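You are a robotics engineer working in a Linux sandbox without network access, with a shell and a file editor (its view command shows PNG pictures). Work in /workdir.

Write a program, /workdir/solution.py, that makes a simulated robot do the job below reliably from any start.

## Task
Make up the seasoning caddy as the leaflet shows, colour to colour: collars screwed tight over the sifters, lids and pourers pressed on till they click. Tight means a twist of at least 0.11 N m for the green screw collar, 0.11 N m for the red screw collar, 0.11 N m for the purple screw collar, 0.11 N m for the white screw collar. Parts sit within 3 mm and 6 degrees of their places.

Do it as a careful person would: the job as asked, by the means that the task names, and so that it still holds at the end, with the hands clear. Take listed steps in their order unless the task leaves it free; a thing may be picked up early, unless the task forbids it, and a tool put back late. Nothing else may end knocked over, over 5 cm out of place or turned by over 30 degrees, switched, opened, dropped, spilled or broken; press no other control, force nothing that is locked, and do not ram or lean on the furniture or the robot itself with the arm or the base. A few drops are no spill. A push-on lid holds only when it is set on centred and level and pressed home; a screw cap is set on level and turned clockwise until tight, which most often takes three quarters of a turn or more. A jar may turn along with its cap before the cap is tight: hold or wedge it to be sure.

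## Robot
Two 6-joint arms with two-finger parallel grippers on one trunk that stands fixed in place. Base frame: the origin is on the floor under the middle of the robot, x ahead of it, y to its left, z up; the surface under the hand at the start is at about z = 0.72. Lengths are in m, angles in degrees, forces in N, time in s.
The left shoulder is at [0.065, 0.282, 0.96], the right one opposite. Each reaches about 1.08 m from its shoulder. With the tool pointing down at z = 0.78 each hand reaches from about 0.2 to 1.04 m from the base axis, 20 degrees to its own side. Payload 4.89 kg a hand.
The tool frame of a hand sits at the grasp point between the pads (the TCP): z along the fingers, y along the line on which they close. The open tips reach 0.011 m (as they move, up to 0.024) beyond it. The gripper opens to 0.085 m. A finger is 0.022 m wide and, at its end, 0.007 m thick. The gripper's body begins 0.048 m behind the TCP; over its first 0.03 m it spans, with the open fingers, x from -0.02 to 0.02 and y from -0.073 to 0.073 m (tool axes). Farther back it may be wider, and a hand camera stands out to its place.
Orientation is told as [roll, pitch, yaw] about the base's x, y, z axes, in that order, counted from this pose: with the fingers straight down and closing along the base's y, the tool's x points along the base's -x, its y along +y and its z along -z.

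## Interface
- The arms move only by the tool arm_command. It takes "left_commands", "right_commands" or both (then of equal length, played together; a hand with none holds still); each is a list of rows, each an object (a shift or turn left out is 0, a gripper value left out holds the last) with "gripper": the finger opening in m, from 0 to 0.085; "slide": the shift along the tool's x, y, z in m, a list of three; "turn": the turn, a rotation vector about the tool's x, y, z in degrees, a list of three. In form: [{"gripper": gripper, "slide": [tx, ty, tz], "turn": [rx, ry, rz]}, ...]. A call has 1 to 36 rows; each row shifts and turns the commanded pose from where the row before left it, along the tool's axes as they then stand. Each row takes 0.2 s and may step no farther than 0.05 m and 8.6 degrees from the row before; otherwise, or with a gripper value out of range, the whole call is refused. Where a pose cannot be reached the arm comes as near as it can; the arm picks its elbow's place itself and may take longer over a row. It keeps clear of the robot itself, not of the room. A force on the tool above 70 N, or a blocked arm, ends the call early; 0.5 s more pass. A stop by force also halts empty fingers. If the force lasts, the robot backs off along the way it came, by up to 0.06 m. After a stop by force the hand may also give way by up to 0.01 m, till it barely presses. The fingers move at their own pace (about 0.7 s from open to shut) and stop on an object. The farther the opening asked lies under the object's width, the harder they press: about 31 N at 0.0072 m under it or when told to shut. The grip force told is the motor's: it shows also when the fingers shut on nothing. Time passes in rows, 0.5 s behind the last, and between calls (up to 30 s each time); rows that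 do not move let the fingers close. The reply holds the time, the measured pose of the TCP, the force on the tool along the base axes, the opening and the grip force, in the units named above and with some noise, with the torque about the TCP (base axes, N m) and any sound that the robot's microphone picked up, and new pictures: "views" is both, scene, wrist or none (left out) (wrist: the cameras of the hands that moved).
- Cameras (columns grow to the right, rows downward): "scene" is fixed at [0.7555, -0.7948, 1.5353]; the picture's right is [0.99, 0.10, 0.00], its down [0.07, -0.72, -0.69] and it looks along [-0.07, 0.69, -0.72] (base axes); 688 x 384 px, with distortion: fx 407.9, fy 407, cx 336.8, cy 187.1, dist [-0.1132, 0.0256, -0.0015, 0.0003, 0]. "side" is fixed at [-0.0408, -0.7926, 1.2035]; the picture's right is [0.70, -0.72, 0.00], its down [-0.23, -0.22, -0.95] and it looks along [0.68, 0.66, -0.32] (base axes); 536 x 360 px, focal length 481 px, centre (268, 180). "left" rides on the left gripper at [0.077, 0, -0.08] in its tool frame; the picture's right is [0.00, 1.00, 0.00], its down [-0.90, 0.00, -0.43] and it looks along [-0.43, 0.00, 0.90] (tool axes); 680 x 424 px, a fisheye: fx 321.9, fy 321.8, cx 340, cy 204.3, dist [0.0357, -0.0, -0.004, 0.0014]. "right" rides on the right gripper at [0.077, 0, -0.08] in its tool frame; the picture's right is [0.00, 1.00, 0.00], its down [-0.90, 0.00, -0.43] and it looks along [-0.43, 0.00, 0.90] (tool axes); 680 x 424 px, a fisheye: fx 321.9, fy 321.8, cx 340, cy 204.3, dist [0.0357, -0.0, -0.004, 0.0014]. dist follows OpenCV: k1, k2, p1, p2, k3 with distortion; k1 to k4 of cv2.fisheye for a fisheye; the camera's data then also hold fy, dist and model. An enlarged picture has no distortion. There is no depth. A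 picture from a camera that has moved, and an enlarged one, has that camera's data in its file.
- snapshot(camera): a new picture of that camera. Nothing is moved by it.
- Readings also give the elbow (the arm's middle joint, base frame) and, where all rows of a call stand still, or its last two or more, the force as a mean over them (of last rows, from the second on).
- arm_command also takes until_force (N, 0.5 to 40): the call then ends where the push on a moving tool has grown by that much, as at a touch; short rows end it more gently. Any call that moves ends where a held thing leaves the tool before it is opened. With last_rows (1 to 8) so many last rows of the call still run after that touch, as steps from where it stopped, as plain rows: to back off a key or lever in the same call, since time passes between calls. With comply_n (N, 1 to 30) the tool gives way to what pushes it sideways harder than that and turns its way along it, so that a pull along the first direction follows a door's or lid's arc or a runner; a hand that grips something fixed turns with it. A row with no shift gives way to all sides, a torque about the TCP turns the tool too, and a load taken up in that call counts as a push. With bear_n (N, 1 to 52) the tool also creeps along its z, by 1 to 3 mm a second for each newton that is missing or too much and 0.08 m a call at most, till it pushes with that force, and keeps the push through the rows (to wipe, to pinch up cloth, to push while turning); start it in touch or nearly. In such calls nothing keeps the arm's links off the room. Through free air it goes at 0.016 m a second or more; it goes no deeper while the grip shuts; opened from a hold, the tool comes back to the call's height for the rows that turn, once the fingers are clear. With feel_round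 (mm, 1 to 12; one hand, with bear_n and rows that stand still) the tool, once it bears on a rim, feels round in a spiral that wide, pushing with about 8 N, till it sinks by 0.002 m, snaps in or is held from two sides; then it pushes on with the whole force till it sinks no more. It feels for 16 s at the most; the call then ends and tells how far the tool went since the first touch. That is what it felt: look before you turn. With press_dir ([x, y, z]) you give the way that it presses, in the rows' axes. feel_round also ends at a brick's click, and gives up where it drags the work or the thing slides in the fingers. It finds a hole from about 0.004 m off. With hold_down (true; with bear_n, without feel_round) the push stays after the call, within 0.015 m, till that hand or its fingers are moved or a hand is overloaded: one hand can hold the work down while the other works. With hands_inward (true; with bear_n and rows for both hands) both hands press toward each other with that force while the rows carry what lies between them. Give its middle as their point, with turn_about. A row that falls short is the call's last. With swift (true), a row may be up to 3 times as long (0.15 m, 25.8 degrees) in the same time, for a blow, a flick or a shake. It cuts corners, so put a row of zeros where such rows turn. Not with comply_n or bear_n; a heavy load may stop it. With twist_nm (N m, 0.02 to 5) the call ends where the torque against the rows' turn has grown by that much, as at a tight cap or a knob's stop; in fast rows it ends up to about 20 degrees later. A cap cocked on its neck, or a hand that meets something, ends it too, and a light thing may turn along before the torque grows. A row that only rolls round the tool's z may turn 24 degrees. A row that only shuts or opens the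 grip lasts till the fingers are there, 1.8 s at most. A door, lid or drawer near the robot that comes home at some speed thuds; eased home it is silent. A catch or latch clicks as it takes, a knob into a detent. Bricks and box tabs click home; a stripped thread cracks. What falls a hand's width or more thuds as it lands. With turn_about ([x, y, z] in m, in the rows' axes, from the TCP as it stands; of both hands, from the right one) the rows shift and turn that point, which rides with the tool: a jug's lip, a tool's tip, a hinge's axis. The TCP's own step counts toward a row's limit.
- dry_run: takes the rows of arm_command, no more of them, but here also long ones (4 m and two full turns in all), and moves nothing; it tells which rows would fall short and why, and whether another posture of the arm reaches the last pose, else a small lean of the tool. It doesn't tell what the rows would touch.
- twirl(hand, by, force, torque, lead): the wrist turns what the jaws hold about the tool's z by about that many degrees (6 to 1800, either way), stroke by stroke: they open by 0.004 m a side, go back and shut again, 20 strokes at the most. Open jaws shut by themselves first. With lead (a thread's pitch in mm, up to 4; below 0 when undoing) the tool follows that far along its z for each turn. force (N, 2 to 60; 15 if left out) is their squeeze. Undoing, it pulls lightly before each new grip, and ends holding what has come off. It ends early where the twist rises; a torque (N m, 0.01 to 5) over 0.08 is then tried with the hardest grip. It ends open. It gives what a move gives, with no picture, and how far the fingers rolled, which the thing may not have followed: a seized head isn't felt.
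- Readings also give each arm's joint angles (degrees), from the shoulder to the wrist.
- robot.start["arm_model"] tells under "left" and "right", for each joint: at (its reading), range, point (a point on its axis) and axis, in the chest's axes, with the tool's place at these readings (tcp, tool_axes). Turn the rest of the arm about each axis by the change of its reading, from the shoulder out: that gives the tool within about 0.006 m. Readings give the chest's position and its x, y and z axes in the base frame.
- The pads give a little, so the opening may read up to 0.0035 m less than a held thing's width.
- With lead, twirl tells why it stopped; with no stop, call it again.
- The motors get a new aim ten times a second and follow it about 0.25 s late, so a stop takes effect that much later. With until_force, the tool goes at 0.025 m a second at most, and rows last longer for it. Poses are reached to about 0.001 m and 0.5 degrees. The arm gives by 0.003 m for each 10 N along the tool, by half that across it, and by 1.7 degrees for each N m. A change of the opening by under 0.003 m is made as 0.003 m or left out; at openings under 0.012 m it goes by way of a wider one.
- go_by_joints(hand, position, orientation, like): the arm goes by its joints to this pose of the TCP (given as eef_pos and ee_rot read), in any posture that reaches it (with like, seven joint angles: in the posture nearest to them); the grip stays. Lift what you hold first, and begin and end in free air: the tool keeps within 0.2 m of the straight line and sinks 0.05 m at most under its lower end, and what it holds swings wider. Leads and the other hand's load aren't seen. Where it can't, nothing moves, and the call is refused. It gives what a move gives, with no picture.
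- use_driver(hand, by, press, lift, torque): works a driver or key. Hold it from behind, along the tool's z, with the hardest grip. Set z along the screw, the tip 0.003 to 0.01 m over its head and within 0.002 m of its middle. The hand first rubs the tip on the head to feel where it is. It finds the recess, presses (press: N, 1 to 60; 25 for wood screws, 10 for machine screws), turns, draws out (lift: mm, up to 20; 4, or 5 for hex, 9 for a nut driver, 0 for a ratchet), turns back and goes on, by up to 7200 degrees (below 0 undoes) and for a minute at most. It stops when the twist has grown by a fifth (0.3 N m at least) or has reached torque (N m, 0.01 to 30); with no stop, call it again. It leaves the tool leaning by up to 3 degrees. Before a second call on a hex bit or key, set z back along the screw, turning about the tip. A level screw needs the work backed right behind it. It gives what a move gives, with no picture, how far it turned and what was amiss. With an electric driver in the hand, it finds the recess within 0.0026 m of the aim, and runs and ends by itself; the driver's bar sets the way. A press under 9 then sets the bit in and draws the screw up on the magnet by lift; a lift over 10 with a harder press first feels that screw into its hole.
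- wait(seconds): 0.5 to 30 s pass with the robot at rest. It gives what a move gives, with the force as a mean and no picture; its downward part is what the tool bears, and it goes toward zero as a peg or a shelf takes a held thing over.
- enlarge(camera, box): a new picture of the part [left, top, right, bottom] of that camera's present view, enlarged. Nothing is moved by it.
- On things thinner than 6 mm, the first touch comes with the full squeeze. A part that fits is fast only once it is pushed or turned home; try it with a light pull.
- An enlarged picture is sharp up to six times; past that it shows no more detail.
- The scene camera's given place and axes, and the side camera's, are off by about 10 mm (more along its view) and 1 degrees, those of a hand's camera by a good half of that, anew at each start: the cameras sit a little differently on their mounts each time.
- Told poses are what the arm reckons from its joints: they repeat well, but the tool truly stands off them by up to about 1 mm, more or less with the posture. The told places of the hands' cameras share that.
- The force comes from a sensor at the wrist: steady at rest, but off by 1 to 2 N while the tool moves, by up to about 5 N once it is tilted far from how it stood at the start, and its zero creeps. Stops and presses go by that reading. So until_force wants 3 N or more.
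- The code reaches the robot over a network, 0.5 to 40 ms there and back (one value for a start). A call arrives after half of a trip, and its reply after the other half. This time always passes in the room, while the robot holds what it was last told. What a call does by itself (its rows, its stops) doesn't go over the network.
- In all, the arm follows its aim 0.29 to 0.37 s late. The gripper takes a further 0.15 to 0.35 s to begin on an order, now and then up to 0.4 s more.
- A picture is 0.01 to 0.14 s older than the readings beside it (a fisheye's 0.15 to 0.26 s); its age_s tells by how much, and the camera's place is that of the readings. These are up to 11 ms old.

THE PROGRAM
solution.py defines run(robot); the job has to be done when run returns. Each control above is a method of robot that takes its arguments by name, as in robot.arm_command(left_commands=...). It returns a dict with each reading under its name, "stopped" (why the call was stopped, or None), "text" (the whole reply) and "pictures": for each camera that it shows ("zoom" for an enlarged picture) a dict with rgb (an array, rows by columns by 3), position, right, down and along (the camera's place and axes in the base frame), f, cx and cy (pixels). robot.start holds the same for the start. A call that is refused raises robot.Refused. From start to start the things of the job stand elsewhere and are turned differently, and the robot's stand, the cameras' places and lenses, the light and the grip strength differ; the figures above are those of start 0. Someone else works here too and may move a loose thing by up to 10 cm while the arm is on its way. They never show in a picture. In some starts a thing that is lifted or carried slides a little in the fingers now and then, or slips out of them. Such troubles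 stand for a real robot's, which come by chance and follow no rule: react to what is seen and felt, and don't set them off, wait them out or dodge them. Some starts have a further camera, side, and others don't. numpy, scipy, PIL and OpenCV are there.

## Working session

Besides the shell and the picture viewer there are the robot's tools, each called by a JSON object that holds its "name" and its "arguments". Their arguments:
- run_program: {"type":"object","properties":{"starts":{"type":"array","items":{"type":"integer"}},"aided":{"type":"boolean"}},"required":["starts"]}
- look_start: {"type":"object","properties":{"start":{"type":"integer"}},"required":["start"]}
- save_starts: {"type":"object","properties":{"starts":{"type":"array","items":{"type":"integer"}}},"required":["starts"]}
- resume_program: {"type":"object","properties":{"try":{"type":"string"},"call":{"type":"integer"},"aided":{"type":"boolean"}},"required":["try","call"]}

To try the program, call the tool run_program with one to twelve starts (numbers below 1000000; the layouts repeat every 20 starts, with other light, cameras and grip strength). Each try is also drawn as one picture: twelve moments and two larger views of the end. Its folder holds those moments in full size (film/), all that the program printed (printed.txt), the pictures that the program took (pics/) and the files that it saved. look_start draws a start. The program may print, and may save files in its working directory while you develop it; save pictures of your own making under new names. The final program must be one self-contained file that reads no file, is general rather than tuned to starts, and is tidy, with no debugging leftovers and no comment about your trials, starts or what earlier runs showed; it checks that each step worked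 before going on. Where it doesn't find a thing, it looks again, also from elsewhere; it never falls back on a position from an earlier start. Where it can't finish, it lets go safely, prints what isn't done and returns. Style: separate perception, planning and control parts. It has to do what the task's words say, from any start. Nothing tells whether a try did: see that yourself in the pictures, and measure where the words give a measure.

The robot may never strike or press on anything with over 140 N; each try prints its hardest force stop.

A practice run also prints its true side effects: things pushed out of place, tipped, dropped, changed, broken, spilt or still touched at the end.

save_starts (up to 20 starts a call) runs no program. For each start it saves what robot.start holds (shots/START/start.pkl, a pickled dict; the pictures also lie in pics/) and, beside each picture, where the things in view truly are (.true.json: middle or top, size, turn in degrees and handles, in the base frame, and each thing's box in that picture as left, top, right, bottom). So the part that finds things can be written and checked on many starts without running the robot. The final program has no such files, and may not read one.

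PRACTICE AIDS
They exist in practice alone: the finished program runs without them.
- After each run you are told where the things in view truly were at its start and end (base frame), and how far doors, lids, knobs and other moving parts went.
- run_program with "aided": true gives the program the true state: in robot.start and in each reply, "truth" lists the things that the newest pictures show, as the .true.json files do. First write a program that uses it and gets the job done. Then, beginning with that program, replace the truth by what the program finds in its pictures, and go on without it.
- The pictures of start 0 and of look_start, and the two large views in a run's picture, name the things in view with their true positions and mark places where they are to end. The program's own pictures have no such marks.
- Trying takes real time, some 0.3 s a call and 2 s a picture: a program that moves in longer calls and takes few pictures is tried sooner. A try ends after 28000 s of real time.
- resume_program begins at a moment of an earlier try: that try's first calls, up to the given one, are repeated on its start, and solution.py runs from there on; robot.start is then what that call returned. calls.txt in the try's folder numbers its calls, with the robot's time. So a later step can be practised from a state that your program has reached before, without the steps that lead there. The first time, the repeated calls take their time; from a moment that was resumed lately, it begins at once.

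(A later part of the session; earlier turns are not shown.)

```bash
cd /workdir; cat src/50_plan.py
```

```text
# ======================================================================================================================
# Planning: reach, clearance, grasps and paths
# ======================================================================================================================

POINTING_DOWN = np.diag([-1.0, 1.0, -1.0])
CARRY_HEIGHT = TABLE + 0.145  # above the tallest loose part, wherever that may have been put
LOW_CARRY_HEIGHT = TABLE + 0.04  # above the small parts, so that a slip does little harm
LOW_CARRY_BERTH = 0.05  # from tall things
CADDY_BERTH = 0.15  # from where the caddy was last seen, on the way to it with a part
FINGER_GAP = 0.004  # between an open finger and the part
TIP_HEIGHTS = {"jar": 0.040, "cruet": 0.062, "sifter": 0.0065, "collar": 0.003, "lid": 0.0028, "pourer": 0.004}
LYING_GRIPS = {"jar": 0.035, "cruet": 0.055, "collar": 0.0125, "lid": 0.0113, "pourer": 0.013}  # from the foot
ROLLING_LEANS = np.radians((55, -35))  # a quarter turn apart; both keep the hand and its camera off the table


def hand_pose(position, yaw, pitch=0.0):
    """The tool pointing down, leant by pitch about its closing axis, then turned by yaw."""
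    return Pose(np.asarray(position, float), turn("z", yaw) @ turn("y", pitch) @ POINTING_DOWN)


class Kinematics:
    """One arm's joint chain, built from the robot's own model."""

    def __init__(self, model, chest):
        used = [i for i, axis in enumerate(model["axis"]) if np.linalg.norm(axis) > 0.5]
        self.used = used
        self.axes = unit(np.array(model["axis"])[used] @ chest.R.T)
        self.points = chest.to_world(np.array(model["point"])[used])
        self.home = np.radians(model["at"])[used]
        self.limits = np.radians(model["range"])[used].T
        self.tool = chest @ Pose(np.array(model["tcp"]), Rotation.from_matrix(np.array(model["tool_axes"]).T).as_matrix())
        self.base = self.points[0]
        self.home_bearing = self.bearing(self.tool.p)

    def bearing(self, point):
        return np.arctan2(point[1] - self.base[1], point[0] - self.base[0])

    def forward(self, joints):
        """The tool's pose, and a point on each joint's axis with that axis."""
        turns = Rotation.from_rotvec(self.axes * (joints - self.home)[:, None]).as_matrix()
        frame, points, axes = Pose(np.zeros(3)), [], []
        for R, point, axis in zip(turns, self.points, self.axes):
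            points.append(frame.to_world(point))
            axes.append(frame.R @ axis)
            frame = frame @ Pose(point - R @ point, R)
        return frame @ self.tool, np.array(points), np.array(axes)

    def solve(self, pose, spare):
        """Joint angles that put the tool at the pose in the arm's usual posture, or None.

        They keep off the ends of their ranges: well with a spare of 1, not at all with 0.
        """
        joints = self.home.copy()
        swing = self.bearing(pose.p) - self.home_bearing
        joints[0] += swing * self.axes[0, 2]
        joints[-1] += wrap(pose.yaw - self.tool.yaw - swing) * np.sign(self.axes[-1, 2])
        for _ in range(25):
            tool, points, axes = self.forward(joints)
            error = np.concatenate([pose.p - tool.p, 0.3 * Rotation.from_matrix(pose.R @ tool.R.T).as_rotvec()])
            if np.linalg.norm(error) < 3e-4:
                joints[-1] = wrap(joints[-1])
                low, high = self.limits + spare * np.radians([[10, 8, 18, 10, 10, 8], [-10, -8, -8, -10, -10, -8]])
                inside = (joints > low).all() and (joints < high).all()
                return joints if inside and np.sin(joints[4]) * np.sin(self.home[4]) > 0.3 + 0.1 * spare else None
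            slopes = np.vstack([np.cross(axes, tool.p - points).T, 0.3 * axes.T])
            step = slopes.T @ np.linalg.solve(slopes @ slopes.T + 1e-4 * np.eye(6), error)
            joints += step * min(1.0, 0.4 / abs(step).max())
        return None

    def wrist_yaw(self, pose):
        """The tool's yaw, counted so that going from one such yaw to another keeps the last joint in its range."""
        reach = np.linalg.norm((pose.p - self.base)[:2])
        offset = self.axes[1] @ (self.tool.p - self.base)
        middle = self.bearing(pose.p) - np.arcsin(np.clip(offset / reach, -1, 1))
        return middle + wrap(pose.yaw - middle)

    def link_points(self, joints):
        """Points along the middle of the forearm and the wrist."""
        points = self.forward(joints)[1]
        return np.concatenate([np.linspace(points[i], points[i + 1], 6) for i in (2, 3, 4)])


def hand_points(opening):
    """Points all over the hand's surface, in the tool frame."""
    clouds = []
    for index, (low, high) in enumerate(hand_boxes(opening)):
        spacing = 0.006 if index < 4 else 0.014
        counts = np.ceil((high - low) / spacing).astype(int) + 1
        cells = np.array(list(itertools.product(*map(range, counts))))
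        clouds.append(low + (high - low) * cells[((cells == 0) | (cells == counts - 1)).any(1)] / (counts - 1))
    return np.concatenate(clouds)


class Scene:
    """What is known to be where: the caddy with the parts seated in it, the loose parts and the leaflet."""

    def __init__(self, caddy, leaflet):
        self.caddy, self.leaflet = caddy, leaflet
        self.loose = []
        self.seated = {}  # (kind, colour of the pocket) -> pose in the caddy's frame
        self.doubted = []
        self.spots = []
        self.span = (-LEAFLET_HALF_WIDTH, LEAFLET_HALF_WIDTH)  # how far to either side of the leaflet parts were seen

    def seated_thing(self, kind, colour):
        return Thing(kind, colour if kind != "sifter" else "grey", self.caddy @ self.seated[kind, colour])

    def seated_things(self):
        return [self.seated_thing(*place) for place in self.seated]

    def place_of(self, kind, colour):
        """Where a part is to end."""
        if kind not in BASE_OF:
            return pocket_pose(self.caddy, colour)
        return self.seated_thing(BASE_OF[kind], colour).pose.shifted(UP * SEAT_HEIGHTS[kind])

    def take_in(self, found):
        """Adds newly seen loose parts. Each replaces what was thought to lie at its place, unless that is far surer."""
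        for thing in found:
            rivals = [other for other in self.loose if level_gap(thing.middle, other.middle) < 0.03]
            if all(str(other) == str(thing) or other.score < thing.score + 0.3 for other in rivals):
                self.loose = [thing] + [other for other in self.loose if other not in rivals]
        asides = [*self.span, *(self.leaflet.to_local(thing.middle)[1] for thing in found)]
        self.span = min(asides), max(asides)

    def seat(self, kind, colour, pose):
        """Notes a part as standing level in its place, at this pose as seen from above."""
        seat = Pose.flat(*pose.p[:2], self.place_of(kind, colour).p[2], pose.yaw)
        self.seated[kind, colour] = self.caddy.inverse() @ seat

    def loosen(self, kind, colour):
        """Counts a part that may sit badly in its place as a loose one that rests there."""
        thing = self.seated_thing(kind, colour)
        self.loose.append(Thing(kind, thing.colour, thing.pose.shifted(UP * THREAD_TRAVEL * (kind == "collar")), 2.0))
        del self.seated[kind, colour]

    def write_off(self, thing):
        """Drops a part that a close look did not bear out, and doubts whatever is seen in its place later."""
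        self.loose = [other for other in self.loose if other is not thing]
        self.doubted.append(thing)

    def likeliest(self, kind, colour):
        """The loose part that is most surely of this kind and fits this colour, or None."""
        def sureness(thing):
            doubts = sum(other.kind == kind and np.linalg.norm(other.middle - thing.middle) < 0.02 for other in self.doubted)
            return thing.score - 0.3 * doubts - np.maximum(np.linalg.norm(thing.middle - self.caddy.p) - 0.3, 0)

        fitting = [thing for thing in self.loose if thing.kind == kind and thing.colour in (colour, "grey")]
        return max(fitting, key=sureness, default=None)

    def mark_spots(self, plan, bareness):
        """Notes where parts can be put down: where some lie now, and on bare table within the span that they cover."""
        sure = np.array([thing.middle for thing in self.loose if thing.score > 0.9] + [self.caddy.p])
        span = self.leaflet.to_local(sure)[:, :2]
        places = np.dstack([plan.x, plan.y, np.full_like(plan.x, TABLE)])[::8, ::8][bareness[::8, ::8] > 0.035]
        places = np.concatenate([places, sure[:-1]])
        local = self.leaflet.to_local(places)[:, :2]
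        self.spots = list(places[((local > span.min(0) + 0.02) & (local < span.max(0) - 0.02)).all(1), :2])

    def ruled_out(self, point):
        """Whether no loose part can lie there."""
        depth, aside, _ = self.leaflet.to_local(point)
        return (depth > LEAFLET_DEPTH or (depth > 0 and abs(aside) < LEAFLET_HALF_WIDTH)
                or (abs(self.caddy.to_local(point)[:2]) < np.add(CADDY_HALF, 0.005)).all())

    def prisms(self, things):
        """Upright obstacles as (pose, half sizes of the core, radius round the core, top)."""
        prisms = [(self.caddy, CADDY_HALF, 0.0, TABLE + CADDY_HEIGHT)]
        for thing in things:
            shape, pose = thing.shape, thing.pose
            top = thing.middle[2] + shape.height - thing.length / 2
            if thing.attitude == LYING:
                flat = Pose.flat(*thing.middle[:2], yaw=thing.heading)
                prisms.append((flat, (thing.length / 2, shape.radius), 0.0, TABLE + 2 * shape.radius))
                if thing.kind == "pourer":
                    prisms.append((flat.nudged((0.024, 0, 0, 0, 0, 0)), (0.012, 0), 0.004, TABLE + 0.018))
            elif shape.square:
                prisms += [(pose, (0.02, 0.02), 0.004, top - 0.014), (pose, (0, 0), shape.contours[1][2] + 0.002, top)]
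            elif thing.kind == "pourer":
                prisms += [(pose, (0, 0), shape.radius, pose.p[2] + POURER_CAP), (pose, (0, 0), 0.004, top)]
            else:
                prisms.append((pose, (0, 0), shape.radius, top))
        return prisms

    def clearance(self, points, target=None):
        """The least distance from the points to anything but the table and the parts that stand at the target point.

        What stands to the sides of the job's things is not known, so the table is taken to rise there like a bank.
        """
        things = [thing for thing in self.loose + self.seated_things()
                  if target is None or level_gap(thing.middle, target) > 0.01]
        depth, aside, height = self.leaflet.to_local(points).T
        face = height * np.sin(LEAFLET_LEAN) - depth * np.cos(LEAFLET_LEAN)
        card = np.max([face, -depth, abs(aside) - LEAFLET_HALF_WIDTH, height - LEAFLET_HEIGHT], axis=0)
        bank = np.minimum(np.maximum(self.span[0] - aside, aside - self.span[1]) - 0.045, 0.25)
        least = min(card.min() - 0.003, LEAFLET_DEPTH - depth.max(), (height - bank).min())
        low, high = points.min(0), points.max(0)
        for pose, half, radius, top in self.prisms(things):
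            away = np.maximum(low - pose.p, pose.p - high)[:2].max() - np.hypot(*half) - radius
            if max(away, low[2] - top) < least:
                beyond = abs(pose.to_local(points)[:, :2]) - half
                sideways = np.linalg.norm(np.maximum(beyond, 0), axis=1) + np.minimum(beyond.max(1), 0) - radius
                least = min(least, np.maximum(sideways, points[:, 2] - top).min())
        return least

    def off_caddy(self, points):
        """How far points are from the caddy, as seen from above."""
        return np.linalg.norm(np.maximum(abs(self.caddy.to_local(points)[..., :2]) - CADDY_HALF, 0), axis=-1)

    def off_bottles(self, point):
        """How far a point is from the nearest loose jar or cruet, as seen from above."""
        return min((level_gap(point, thing.middle) - thing.shape.radius for thing in self.loose if thing.shape.square),
                   default=1.0)

    def room_for(self, chain, poses, body, target=None, spare=1.0):
        """The least clearance of the body's points and the arm's links over the tool poses; -1 if out of reach."""
        least = 1.0
        for pose in poses:
            joints = chain.solve(pose, spare)
            if joints is None:
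                return -1.0
            links = self.clearance(chain.link_points(joints), target) - 0.06
            least = min(least, links, self.clearance(pose.to_world(body), target))
        return least


def roomiest(scene, chain, poses, body, target, twist=0.0):
    """These tool poses, each come to from above, as far as there is room: most room first, then the wrist nearest to
    this twist from straight."""
    ranked = []
    for pose in poses:
        lowest = pose.to_world(body)[:, 2].min()
        stops = [pose.shifted(UP * rise) for rise in (max(CARRY_HEIGHT + 0.01 - lowest, 0.07), 0.06, 0.025, 0)]
        room = scene.room_for(chain, stops, body, target) if lowest > TABLE + 0.001 else 0
        if room > 0.002:
            ranked.append((min(room, 0.012) - 0.0012 * abs(wrap(pose.yaw - chain.bearing(pose.p) - twist)), pose))
    return [pose for _, pose in sorted(ranked, key=lambda entry: -entry[0])]


def free_spots(scene, chains):
    """Places at which to put a part down, well within the reach of these arms: most room first, and well spread."""
    def merit(spot):
        room = scene.clearance(np.array([[*spot, TABLE + 0.005]]))
        strain = sum(max(abs(np.linalg.norm(spot - chain.base[:2]) - 0.55) - 0.12, 0) for chain in chains)
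        strain += max(np.linalg.norm(spot - scene.caddy.p[:2]) - 0.27, 0)
        return min(room, 0.1) - 0.5 * strain if room > 0.045 else -np.inf

    chosen = []
    for value, spot in sorted(((merit(spot), spot) for spot in scene.spots), key=lambda entry: -entry[0]):
        if value > -np.inf and all(np.linalg.norm(spot - other) > 0.05 for other in chosen):
            chosen.append(spot)
    return chosen[:12]


def grip_width(thing):
    """Where a part that rests like this is taken: an overturned sifter by its plug, all else at its widest."""
    return 2 * (SIFTER_PLUG if (thing.kind, thing.attitude) == ("sifter", OVERTURNED) else thing.shape.radius)


def clear_opening(thing):
    return 2 * (thing.shape.radius + FINGER_GAP)


def open_hand(thing):
    """Points over the hand as it is opened to go round a part."""
    return hand_points(clear_opening(thing))


def fitting_turns(thing):
    """The turns about its own axis that leave a part as good as before."""
    return np.radians(np.arange(0, 360, 90 if thing.shape.square else 15))


def grasp_at(thing, tips, yaw, lean):
    """The tool pose that has the ends of the fingers at this point once they have closed on the part."""
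    tool = hand_pose(tips, yaw, lean)
    return tool.shifted(-fingertip(grip_width(thing)) * tool.R[:, 2])


def standing_grasps(thing, lean):
    """Tool poses that take an upright or overturned part by its sides, leant by this much about the closing axis."""
    height = TIP_HEIGHTS[thing.kind] + 0.009 * abs(np.sin(lean)) - thing.length / 2
    return [grasp_at(thing, thing.middle + turn("z", yaw) @ (-0.007 * np.sin(2 * lean), 0, height), yaw, lean)
            for yaw in thing.pose.yaw + fitting_turns(thing)]


def lying_grasp(thing, about, lean):
    """The tool pose that takes a lying part across its axis, turned from its heading and leant by these angles."""
    depth = min(thing.shape.radius - 0.0035 - 0.011 * abs(np.sin(lean)), 0.0066)
    tips = thing.pose.to_world(UP * LYING_GRIPS[thing.kind]) - UP * depth
    return grasp_at(thing, tips, thing.heading + about, lean)


def rolling_grasps(thing):
    """Grasps, each list with its lean, from which a quarter turn of the hand brings a part nearer to upright."""
    if thing.attitude == LYING:
        return [([lying_grasp(thing, np.pi * (lean < 0), lean)], lean) for lean in ROLLING_LEANS]
    return [(standing_grasps(thing, lean), lean) for lean in ROLLING_LEANS]


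def ways_to_bring(thing):
    """Ways to move a part that cannot be taken upright from straight above, best first.

    Each is a list of grasps and how far the hand is to pitch before it puts the part down. A part that is not upright
    is rolled over by a quarter turn; where there is no room for that, it is first laid elsewhere.
    """
    if thing.attitude == LYING:
        shifts = [[lying_grasp(thing, about, lean) for about in (0, np.pi) for lean in np.radians(leans)]
                  for leans in ((0,), (20, -20), (40, -35))]
    else:
        shifts = [standing_grasps(thing, lean) for lean in np.radians((0, 15, -15, 30, -30, 42))]
    rolls = [] if thing.attitude == UPRIGHT else rolling_grasps(thing)
    return [(grasps, -np.sign(lean) * np.pi / 2) for grasps, lean in rolls] + [(grasps, 0.0) for grasps in shifts]


def glide(chain, start, end):
    """A function from 0..1 to the poses between two, with the wrist turning the way that its range allows."""
    yaws = chain.wrist_yaw(start), chain.wrist_yaw(end)
    leans = [turn("z", -yaw) @ pose.R for yaw, pose in zip(yaws, (start, end))]
    change = Rotation.from_matrix(leans[0].T @ leans[1]).as_rotvec()

    def between(share):
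        R = turn("z", yaws[0] + share * (yaws[1] - yaws[0])) @ leans[0] @ Rotation.from_rotvec(share * change).as_matrix()
        return Pose(start.p + share * (end.p - start.p), R)

    return between, np.linalg.norm(end.p - start.p), abs(yaws[1] - yaws[0]) + np.linalg.norm(change)


def sampled(chain, corners, shift, angle):
    """Poses along the path through the corners, no farther apart than the shift and the angle."""
    poses = corners[:1]
    for start, end in zip(corners, corners[1:]):
        between, length, turned = glide(chain, start, end)
        poses += map(between, np.linspace(0, 1, int(max(length / shift, turned / angle)) + 2)[1:])
    return poses


def plain_routes(scene, chain, first, last):
    """Ways across between two poses: straight, bowed away from the trunk, and drawn back from the leaflet."""
    drawn_back = [pose.shifted((min(0, scene.leaflet.p[0] - 0.09 - pose.p[0]), 0, 0)) for pose in (first, last)]
    bow = glide(chain, first, last)[0](0.5)
    bow = bow.shifted((max(0, chain.base[0] + 0.45 - bow.p[0]), 0, 0))
    return [[first, last], [first, bow, last], [first, *drawn_back, last]]


def routes_round_caddy(scene, chain, first, last):
    """The ways by the caddy's corners that beat the straight one for keeping a load off the open pockets, best first."""
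    def cost(points):
        track = np.concatenate([np.linspace(a, b, 30) for a, b in zip(points, points[1:])])
        return np.linalg.norm(np.diff(track, axis=0), axis=1) @ (1 + 8 * (scene.off_caddy(track[1:]) < 0.025))

    corners = scene.caddy.to_world(np.array([(1, 1, 0), (1, -1, 0), (-1, -1, 0), (-1, 1, 0)]) * np.add((*CADDY_HALF, 0), 0.04))
    corners[:, 2] = max(first.p[2], last.p[2])
    ways = [[first.p, *corners[(start + step * np.arange(count)) % 4], last.p]
            for start in range(4) for step, count in ((1, 1), (1, 2), (-1, 2))]
    between = glide(chain, first, last)[0]
    routes = []
    for points in sorted((way for way in ways if cost(way) < cost([first.p, last.p]) - 0.1), key=cost)[:4]:
        lengths = np.cumsum(np.linalg.norm(np.diff(points, axis=0), axis=1))
        routes.append([first] + [Pose(point, between(length / lengths[-1]).R) for point, length in zip(points[1:], lengths)])
    return routes


def begun_low(scene, chain, route, body, height, berth):
    """The route with its beginning brought down to this height, for as long as it stays this far from the caddy and
    nothing tall is near."""
    def lowered(pose):
        return pose.shifted(UP * (height - pose.p[2]))

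    def safe(pose):
        return (scene.off_caddy(pose.p) > berth and scene.off_bottles(pose.p) > LOW_CARRY_BERTH
                and scene.room_for(chain, [lowered(pose)], body, spare=0.4) > 0.008)

    if not safe(route[0]):
        return route
    for count in range(1, len(route)):
        leg = sampled(chain, route[count - 1:count + 1], 0.02, 0.2)
        reached = list(itertools.takewhile(safe, leg))
        if len(reached) < len(leg):
            return [*map(lowered, route[:count] + reached[-1:]), *reached[-1:], *route[count:]]
    return [*map(lowered, route)]


def plan_path(scene, chain, start, end, body, loaded=False):
    """Poses that lead up, across and down to the end pose, no higher than it takes to clear everything; or None."""
    sag = max(pose.p[2] - pose.to_world(body)[:, 2].min() for pose in (start, end))
    most, best = -0.003, None
    for height in CARRY_HEIGHT + sag + np.arange(0, 0.16, 0.03):
        first, last = (pose.shifted(UP * max(0, height - pose.p[2])) for pose in (start, end))
        needed = np.clip(scene.room_for(chain, [first, last], body, spare=0.4) - 0.002, 0.004, 0.02)
        routes = routes_round_caddy(scene, chain, first, last) if loaded else []
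        for route in routes + plain_routes(scene, chain, first, last):
            surplus = scene.room_for(chain, sampled(chain, route, 0.025, 0.25), body, spare=0.4) - needed
            if surplus > most:
                most, best = surplus, route
            if most >= 0:
                break
        if most >= 0:
            break
    low = LOW_CARRY_HEIGHT + sag
    berth = LOW_CARRY_BERTH if scene.off_caddy(end.p) else CADDY_BERTH
    if best and loaded and start.p[2] < low:
        best = begun_low(scene, chain, best, body, low, berth)
    if best and loaded and end.p[2] < low + 0.02 < best[-1].p[2]:
        best = begun_low(scene, chain, best[::-1], body, low, berth)[::-1]
    return best and best + [end]
```

```bash
cd /workdir; cat src/60_arm.py src/65_cell.py src/70_look.py
```

```text
# ======================================================================================================================
# Control: one arm with its hand and camera
# ======================================================================================================================

ROW_SHIFT, ROW_TURN, ROWS_PER_CALL = 0.047, np.radians(8.2), 36
FULL_OPENING = 0.085
HOVER = 0.055  # over a part: clear of it, and near enough for a good look


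class Setback(Exception):
    """A step did not work out, and may be tried again."""


class Missing(Setback):
    def __init__(self, thing):
        super().__init__(f"the {thing} is not where it was")
        self.thing = thing


class BadHold(Setback):
    """The part has to be put down and taken afresh."""


class CaddyMoved(Setback):
    """The caddy has to be looked for."""


class Stuck(Exception):
    """The job cannot go on."""


def rows_through(poses):
    steps = [a.inverse() @ b for a, b in zip(poses, poses[1:])]
    return [{"slide": step.p.tolist(), "turn": Rotation.from_matrix(step.R).as_rotvec(degrees=True).tolist()}
            for step in steps]


def pose_gap(a, b):
    """The distance and the angle between two poses."""
    return np.linalg.norm(a.p - b.p), Rotation.from_matrix(a.R.T @ b.R).magnitude()


class Arm:
    def __init__(self, robot, hand, readings):
        self.robot, self.hand, self.readings = robot, hand, readings
        chest = Pose(np.array(readings["chest position"]), np.array(readings["chest axes"]).T)
        self.chain = Kinematics(readings["arm_model"][hand], chest)
        self.lens = readings["pictures"][hand]
        self.aim = self.pose  # the commanded pose, from which the rows of a call count
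        self.mount_error = None
        self.heard = ""  # the sounds of its calls since this was last emptied
        self.held = None  # the part in the fingers, with its pose in the tool frame
        self.held_width = 0.0

    def reading(self, name):
        return np.array(self.readings[f"{self.hand}_{name}"])

    @property
    def pose(self):
        R = Rotation.from_euler("xyz", self.reading("ee_rot"), degrees=True).as_matrix()
        return Pose(self.reading("eef_pos"), R @ POINTING_DOWN)

    @property
    def opening(self):
        return float(self.reading("gripper_width"))

    @property
    def twist(self):
        """How far the wrist is turned from straight."""
        return self.pose.yaw - self.chain.bearing(self.pose.p)

    def load(self):
        """A list with the held part at its place in the world, or an empty one."""
        return [self.held.at(self.pose @ self.held.pose)] if self.held else []

    def gripping(self):
        """Whether the fingers still have the held part between them."""
        return self.opening > self.held_width - 0.0055

    def body(self):
        """Points over the hand and what it holds, in the tool frame."""
        return np.concatenate([hand_points(self.opening)] + ([self.held.outline()] if self.held else []))

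    def call(self, name, **arguments):
        reply = getattr(self.robot, name)(**arguments)
        self.readings.update(reply)
        self.heard += " ".join(line for line in reply["text"].splitlines() if line.startswith("heard"))
        return reply

    def send(self, rows, **options):
        reply = self.call("arm_command", **{self.hand + "_commands": rows}, **options)
        if reply["stopped"]:
            self.aim = self.pose
        return reply

    def can_follow(self, corners):
        """Whether the robot finds the path within reach and clear of itself."""
        rows = rows_through(sampled(self.chain, [self.aim] + corners, 0.15, 0.6))
        return "fall short" not in self.robot.dry_run(**{self.hand + "_commands": rows})["text"]

    def move(self, target, pace=1.0, corrections=1):
        """Goes straight to the pose through free air, easing in and out, and checks that it got there."""
        between, length, angle = glide(self.chain, self.aim, target)
        if length < 0.0001 and angle < np.radians(0.1):
            return
        shares = np.linspace(0, 1, int(1.5 * max(length / ROW_SHIFT, angle / ROW_TURN) / pace) + 2)
        rows = rows_through([between(share ** 2 * (3 - 2 * share)) for share in shares]) + [{}]
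        for first in range(0, len(rows), ROWS_PER_CALL):
            stopped = self.send(rows[first:first + ROWS_PER_CALL])["stopped"]
            if stopped:
                raise Setback(f"the {self.hand} arm was stopped: {stopped}")
        distance, angle = pose_gap(self.pose, target)
        self.aim = target.shifted(0.3 * (self.pose.p - target.p))
        if distance > 0.002 or angle > np.radians(0.4):
            self.aim = self.pose
        if distance > 0.003 or angle > np.radians(2):
            if not corrections:
                raise Setback(f"the {self.hand} arm fell short by {distance * 1000:.0f} mm")
            self.move(target, pace, corrections - 1)

    def rise(self, height):
        """Goes straight up, unless the tool is that high already."""
        if height > self.pose.p[2] + 0.001:
            self.move(self.aim.shifted(UP * (height - self.aim.p[2])), pace=0.6)

    def feel_toward(self, target, force, row=0.004):
        """Goes slowly to the pose, but ends at a touch. Returns whether something was touched."""
        between, length, _ = glide(self.chain, self.aim, target)
        poses = [between(share) for share in np.linspace(0, 1, min(int(length / row), ROWS_PER_CALL - 2) + 2)]
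        self.aim = target
        return bool(self.send(rows_through(poses) + [{}], until_force=force)["stopped"])

    def twirl(self, degrees, torque):
        """Screws what is between the fingers by that much at most. Returns whether the twist rose to the torque."""
        reply = self.call("twirl", hand=self.hand, by=degrees, force=20, torque=torque,
                          lead=float(np.sign(degrees)) * THREAD_PITCH * 1000)
        self.aim = self.pose
        return "rose to the torque" in reply["text"]

    def set_opening(self, opening):
        self.send([{"gripper": float(np.clip(opening, 0, FULL_OPENING))}, {}])

    def close_on(self, thing):
        """Grips a part, which has to stop the fingers at its width."""
        self.held_width = grip_width(thing)
        self.set_opening(self.held_width - 0.009)
        if not self.gripping() or self.opening > self.held_width + 0.002:
            self.set_opening(clear_opening(thing))
            raise Missing(thing)
        grip = self.pose.inverse() @ thing.pose
        self.held = thing.at(grip.shifted((0, -grip.p[1], 0)))

    def release(self):
        """Opens the fingers just clear of the held part, and returns that as it stands in the world."""
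        part, = self.load()
        self.set_opening(clear_opening(part))
        self.held = None
        return part

    def rise_over(self, thing):
        self.rise(thing.outline()[:, 2].max() + HOVER)

    def picture(self, box):
        view = View(self.robot.enlarge(camera=self.hand, box=box)["pictures"]["zoom"], self.hand, self.pose, self.opening)
        return view if self.mount_error is None else view.calibrated(self.mount_error)

    def look(self, points):
        """An enlarged picture that takes in the points, as far as the camera can see them."""
        local = (self.pose @ CAMERA_IN_TOOL).to_local(points).reshape(-1, 1, 3)
        local[..., 2] = np.maximum(local[..., 2], 0.01)
        lens = self.lens
        matrix = np.array([[lens["f"], 0, lens["cx"]], [0, lens["fy"], lens["cy"]], [0, 0, 1]])
        pixels = cv2.fisheye.projectPoints(local, np.zeros(3), np.zeros(3), matrix, lens["dist"])[0][:, 0]
        size = np.array(lens["rgb"].shape[1::-1])
        low, high = pixels.min(0).clip(0, size), pixels.max(0).clip(0, size)
        half = np.clip((high - low).max() / 2 + 22, 60, size.min() / 2)
        middle = np.clip((low + high) / 2, half, size - half)
        return self.picture([int(value) for value in (*(middle - half), *(middle + half))])

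    def look_below(self):
        """A wide picture of the table straight under the camera."""
        height, width = self.lens["rgb"].shape[:2]
        return self.picture([int(0.23 * width), 0, int(0.77 * width), int(0.54 * height)])


# ======================================================================================================================
# Control: both arms in the scene
# ======================================================================================================================

SURVEY_HEIGHT = TABLE + 0.36
PARKING = {"right": (0.42, -0.60), "left": (0.38, 0.64)}


class Cell:
    """The two arms and the scene that they share. One arm works at a time while the other waits at its side."""

    def __init__(self, robot):
        readings = dict(robot.start)
        self.arms = [Arm(robot, hand, readings) for hand in PARKING]
        self.scene = None
        self.done = set()  # the places, as (kind, colour), whose parts have been fastened and checked
        self.twist = 0.0  # the turn of the wrist to prefer, so that a new attempt comes from another side

    @property
    def worker(self):
        """The arm that assembles; the other one only brings parts within its reach."""
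        return self.arms[0]

    def park(self, arm):
        spot = hand_pose((*PARKING[arm.hand], SURVEY_HEIGHT), 0)
        if pose_gap(arm.pose, spot)[0] > 0.01:
            self.follow(arm, spot)

    def make_way_for(self, arm):
        for other in self.arms:
            if other is not arm:
                self.park(other)

    def follow(self, arm, target):
        if self.scene is None:
            arm.rise(target.p[2])
            arm.move(target)
            return
        path = arm.held and plan_path(self.scene, arm.chain, arm.pose, target, arm.body(), loaded=True)
        if not (path and arm.can_follow(path)):
            path = plan_path(self.scene, arm.chain, arm.pose, target, arm.body())
        if path is None:
            raise Setback(f"no clear way for the {arm.hand} arm")
        for pose in path:
            arm.move(pose, pace=0.7 if arm.held else 1.0)

    def travel(self, arm, target):
        self.make_way_for(arm)
        self.follow(arm, target)

    def choose(self, arm, poses, body, target=None):
        """The best of the tool poses that the arm has room and reach for, or None."""
        for pose in roomiest(self.scene, arm.chain, poses, body, target, self.twist)[:8]:
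            self.make_way_for(arm)
            path = plan_path(self.scene, arm.chain, arm.pose, pose, body)
            if path and arm.can_follow(path):
                return pose
        return None


# ======================================================================================================================
# The job: looking
# ======================================================================================================================

SURVEY_ROWS = (0.42, 0.59, 0.76)
SURVEY_COLUMNS = {"right": (-0.5, -0.3, -0.1), "left": (0.28, 0.09)}
SURVEY_SHIFTS = ((0.03, 0.08), (-0.04, -0.07))


def tour(cell, arm, shift):
    """Pictures of this arm's side of the table from high up."""
    views = []
    for index, y in enumerate(SURVEY_COLUMNS[arm.hand]):
        for x in SURVEY_ROWS[::(-1) ** index]:
            spot = hand_pose((x + shift[0], y + shift[1], SURVEY_HEIGHT), 0)
            if cell.scene is None or cell.scene.room_for(arm.chain, [spot], arm.body()) > 0.02:
                cell.travel(arm, spot)
                views.append(arm.look_below())
    return views


def caddy_views(cell, arm, caddy, swing):
    """Pictures of the whole caddy with the hand turned either way, and with it shifted to either side."""
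    cell.make_way_for(arm)
    views = []
    for twist, aside in ((-swing, 0), (0, -0.11), (0, 0.11), (swing, 0)):
        yaw = arm.chain.bearing(caddy.p) + twist
        outward = caddy.p + turn("z", yaw) @ (-0.04, aside, 0) - arm.chain.base
        outward *= min(1.0, 0.78 / np.hypot(*outward[:2]))
        arm.move(hand_pose((*(arm.chain.base + outward)[:2], TABLE + 0.31), yaw))
        views.append(arm.look(caddy_edges().placed(caddy).points))
    return views


def calibrate_from_afar(cell, arm, caddy):
    """Learns how the arm's camera sits on its mount. Returns the views used and the caddy's pose as they show it."""
    for swing in np.radians((85, 70, 100)):
        views = caddy_views(cell, arm, caddy, swing)
        error, fitted, quality = exact_mount(views, *rough_mount(views, caddy))
        if quality > 0.7:
            arm.mount_error = error
            return views, fitted
        caddy = search_caddy(views[-2:])[0]
    raise Stuck(f"the {arm.hand} camera does not show the caddy clearly")


def calibrate_from_near(cell, far_views):
    """Refines the mount of the worker's camera with views of the empty caddy from as near as it will see the parts."""
    arm, scene = cell.worker, cell.scene
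    for least in (0.85, 0.75, 0.65):
        views = []
        for yaw in arm.chain.bearing(scene.caddy.p) + np.radians((150, 75, 0, -75, -150)):
            spot = hand_pose(scene.caddy.p + UP * 0.1, yaw)
            if scene.room_for(arm.chain, [spot], arm.body()) > 0.015:
                cell.travel(arm, spot)
                views.append(arm.look(caddy_edges().placed(scene.caddy).points))
        error, caddy, quality = exact_mount(far_views + views, arm.mount_error, scene.caddy)
        if quality > least:
            arm.mount_error, scene.caddy = error, caddy
            return
        find_caddy(cell)
        far_views, scene.caddy = calibrate_from_afar(cell, arm, scene.caddy)


def first_survey(cell):
    """Finds the caddy, calibrates both cameras on it, and finds the leaflet and the parts."""
    views = [view for arm in cell.arms[::-1] for view in tour(cell, arm, (0, 0))]
    caddy, _ = search_caddy(views)
    cell.arms.sort(key=lambda arm: np.linalg.norm(arm.chain.base - caddy.p))
    far_views, caddy = calibrate_from_afar(cell, cell.worker, caddy)
    calibrate_from_afar(cell, cell.arms[1], caddy)
    errors = {arm.hand: arm.mount_error for arm in cell.arms}
    views = [view.calibrated(errors[view.hand]) for view in views]
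    leaflet, quality = find_leaflet(views, caddy)
    if quality < 0.3:
        raise Stuck("the leaflet, which the arms have to keep clear of, is not to be seen")
    cell.scene = Scene(caddy, leaflet)
    cell.scene.take_in(detect(views, WORK_AREA, AS_LAID_OUT, cell.scene.ruled_out))
    cell.scene.mark_spots(*bare_table(views, WORK_AREA))
    calibrate_from_near(cell, far_views)


def survey_again(cell, shift, kind):
    views = [view for arm in cell.arms[::-1] for view in tour(cell, arm, shift)]
    cell.scene.take_in(detect(views, WORK_AREA, after_a_fall(kind), cell.scene.ruled_out))


def views_round(cell, point):
    """Pictures of the table round a point from a few places above it."""
    arm = min(cell.arms, key=lambda arm: max(np.hypot(*(point - arm.chain.base)[:2]), 0.75))
    body = arm.body()
    views = []
    for angle in np.radians((0, 120, 240)):
        eye = point[:2] + 0.07 * turn("z", angle)[:2, 0]
        yaw = arm.chain.bearing(eye)
        outward = turn("z", yaw)[:2, 0]
        wanted = np.hypot(*(eye - arm.chain.base[:2])) + CAMERA_IN_TOOL.p[0]
        for reach in np.clip(wanted, 0.42, 0.82) - np.arange(0, 0.25, 0.04):
            spot = hand_pose((*(arm.chain.base[:2] + reach * outward), TABLE + 0.27), yaw)
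            if cell.scene.room_for(arm.chain, [spot], body) > 0.02:
                cell.travel(arm, spot)
                views.append(arm.look_below().without(arm.load()))
                break
    return views


def look_round(cell, thing):
    """Takes anew what lies near the place where a part last was."""
    views = views_round(cell, thing.middle)
    if views:
        cell.scene.take_in(detect(views, around(thing.middle, 0.17), after_a_fall(thing.kind), cell.scene.ruled_out))


def find(cell, kind, colour):
    """The loose part for this place; the whole table is looked over again if none is known."""
    for shift in SURVEY_SHIFTS:
        if cell.scene.likeliest(kind, colour) is None:
            survey_again(cell, shift, kind)
    thing = cell.scene.likeliest(kind, colour)
    if thing is None:
        raise Stuck(f"no {kind} for the {colour} place is to be seen")
    return thing


def find_caddy(cell):
    """Looks for the caddy in the neighbourhood of where it was."""
    scene = cell.scene
    views = views_round(cell, scene.caddy.p)
    rough, _ = match_caddy(views, around(scene.caddy.p, 0.3), scene.caddy.yaw + np.radians(np.arange(-60, 61, 4)), 0.004)
    rough, _ = match_caddy(views, around(rough.p, 0.19), rough.yaw + np.radians(np.arange(-4, 5)), 0.002)
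    hiding = [Thing(kind, colour, rough @ pose) for (kind, colour), pose in scene.seated.items()]
    caddy, quality = fit_caddy([view.without(hiding) for view in views], rough)
    if quality > 0.6:
        scene.caddy = caddy


def track_caddy(scene, arm):
    """Takes the caddy's pose anew from where the hand is."""
    view = arm.look(caddy_edges().placed(scene.caddy).points)
    hiding = scene.seated_things() + scene.loose + arm.load()
    caddy, quality = fit_caddy([view.without(hiding)], scene.caddy)
    if quality < 0.6:
        raise CaddyMoved("the caddy is not where it was")
    scene.caddy = caddy


def confirm(arm, thing):
    """Takes a loose part's pose anew from where the hand is."""
    view = arm.look(thing.outline())
    fitted = fit_on_table(thing, [view], (0.003, 0.002, 0.0015, 0.001, 0.0007, 0.0005),
                          ring_of_starts(0.004) + ring_of_starts(0.009))
    if fitted.score < least_fit(thing) or not looks_like(fitted, view):
        raise Missing(thing)
    thing.pose = fitted.pose


def seen_in_hand(arm):
    """Takes anew how the held part sits in the fingers. Returns whether the picture shows that."""
    part = arm.held
    if not arm.gripping():
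        raise Setback(f"the {part} is not in the fingers")
    placed, = arm.load()
    pose, quality = fit_in_hand(part, arm.look(placed.outline()))
    if quality > least_fit(placed):
        part.pose = pose
    return quality > least_fit(placed)


def check_hold(arm):
    if not seen_in_hand(arm):
        raise BadHold(f"the {arm.held} has shifted in the fingers")


def measure_seated(scene, arm, kind, colour):
    """Takes anew where in the caddy a seated part stands, by its top. Returns whether it is seen there."""
    thing = scene.seated_thing(kind, colour)
    top = thing.pose.to_world(contour_edges(False, thing.length, thing.shape.radius).points)
    view = arm.look(top).without(arm.load())
    fitted = fit_seated(thing, view, above=-1 if kind in ("lid", "pourer") else thing.length - 0.007)
    seen = fitted.score > least_fit(thing) and bool(arm.held or looks_like(fitted, view) or kind != "sifter")
    if seen:
        scene.seat(kind, colour, fitted.pose)
    return seen


def jar_skew(scene, arm, colour):
    """How far a seated jar is turned from square in its pocket, by its label; None if that is not seen."""
    jar = scene.seated_thing("jar", colour)
    hiding = [scene.seated_thing(*key) for key in scene.seated if key != ("jar", colour) and key[1] == colour]
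    fitted = fit_seated(jar, arm.look(jar.outline()).without(hiding), above=CADDY_HEIGHT - POCKET_FLOOR)
    return wrap(fitted.pose.yaw - scene.caddy.yaw, np.pi / 2) if fitted.score > 0.4 else None
```

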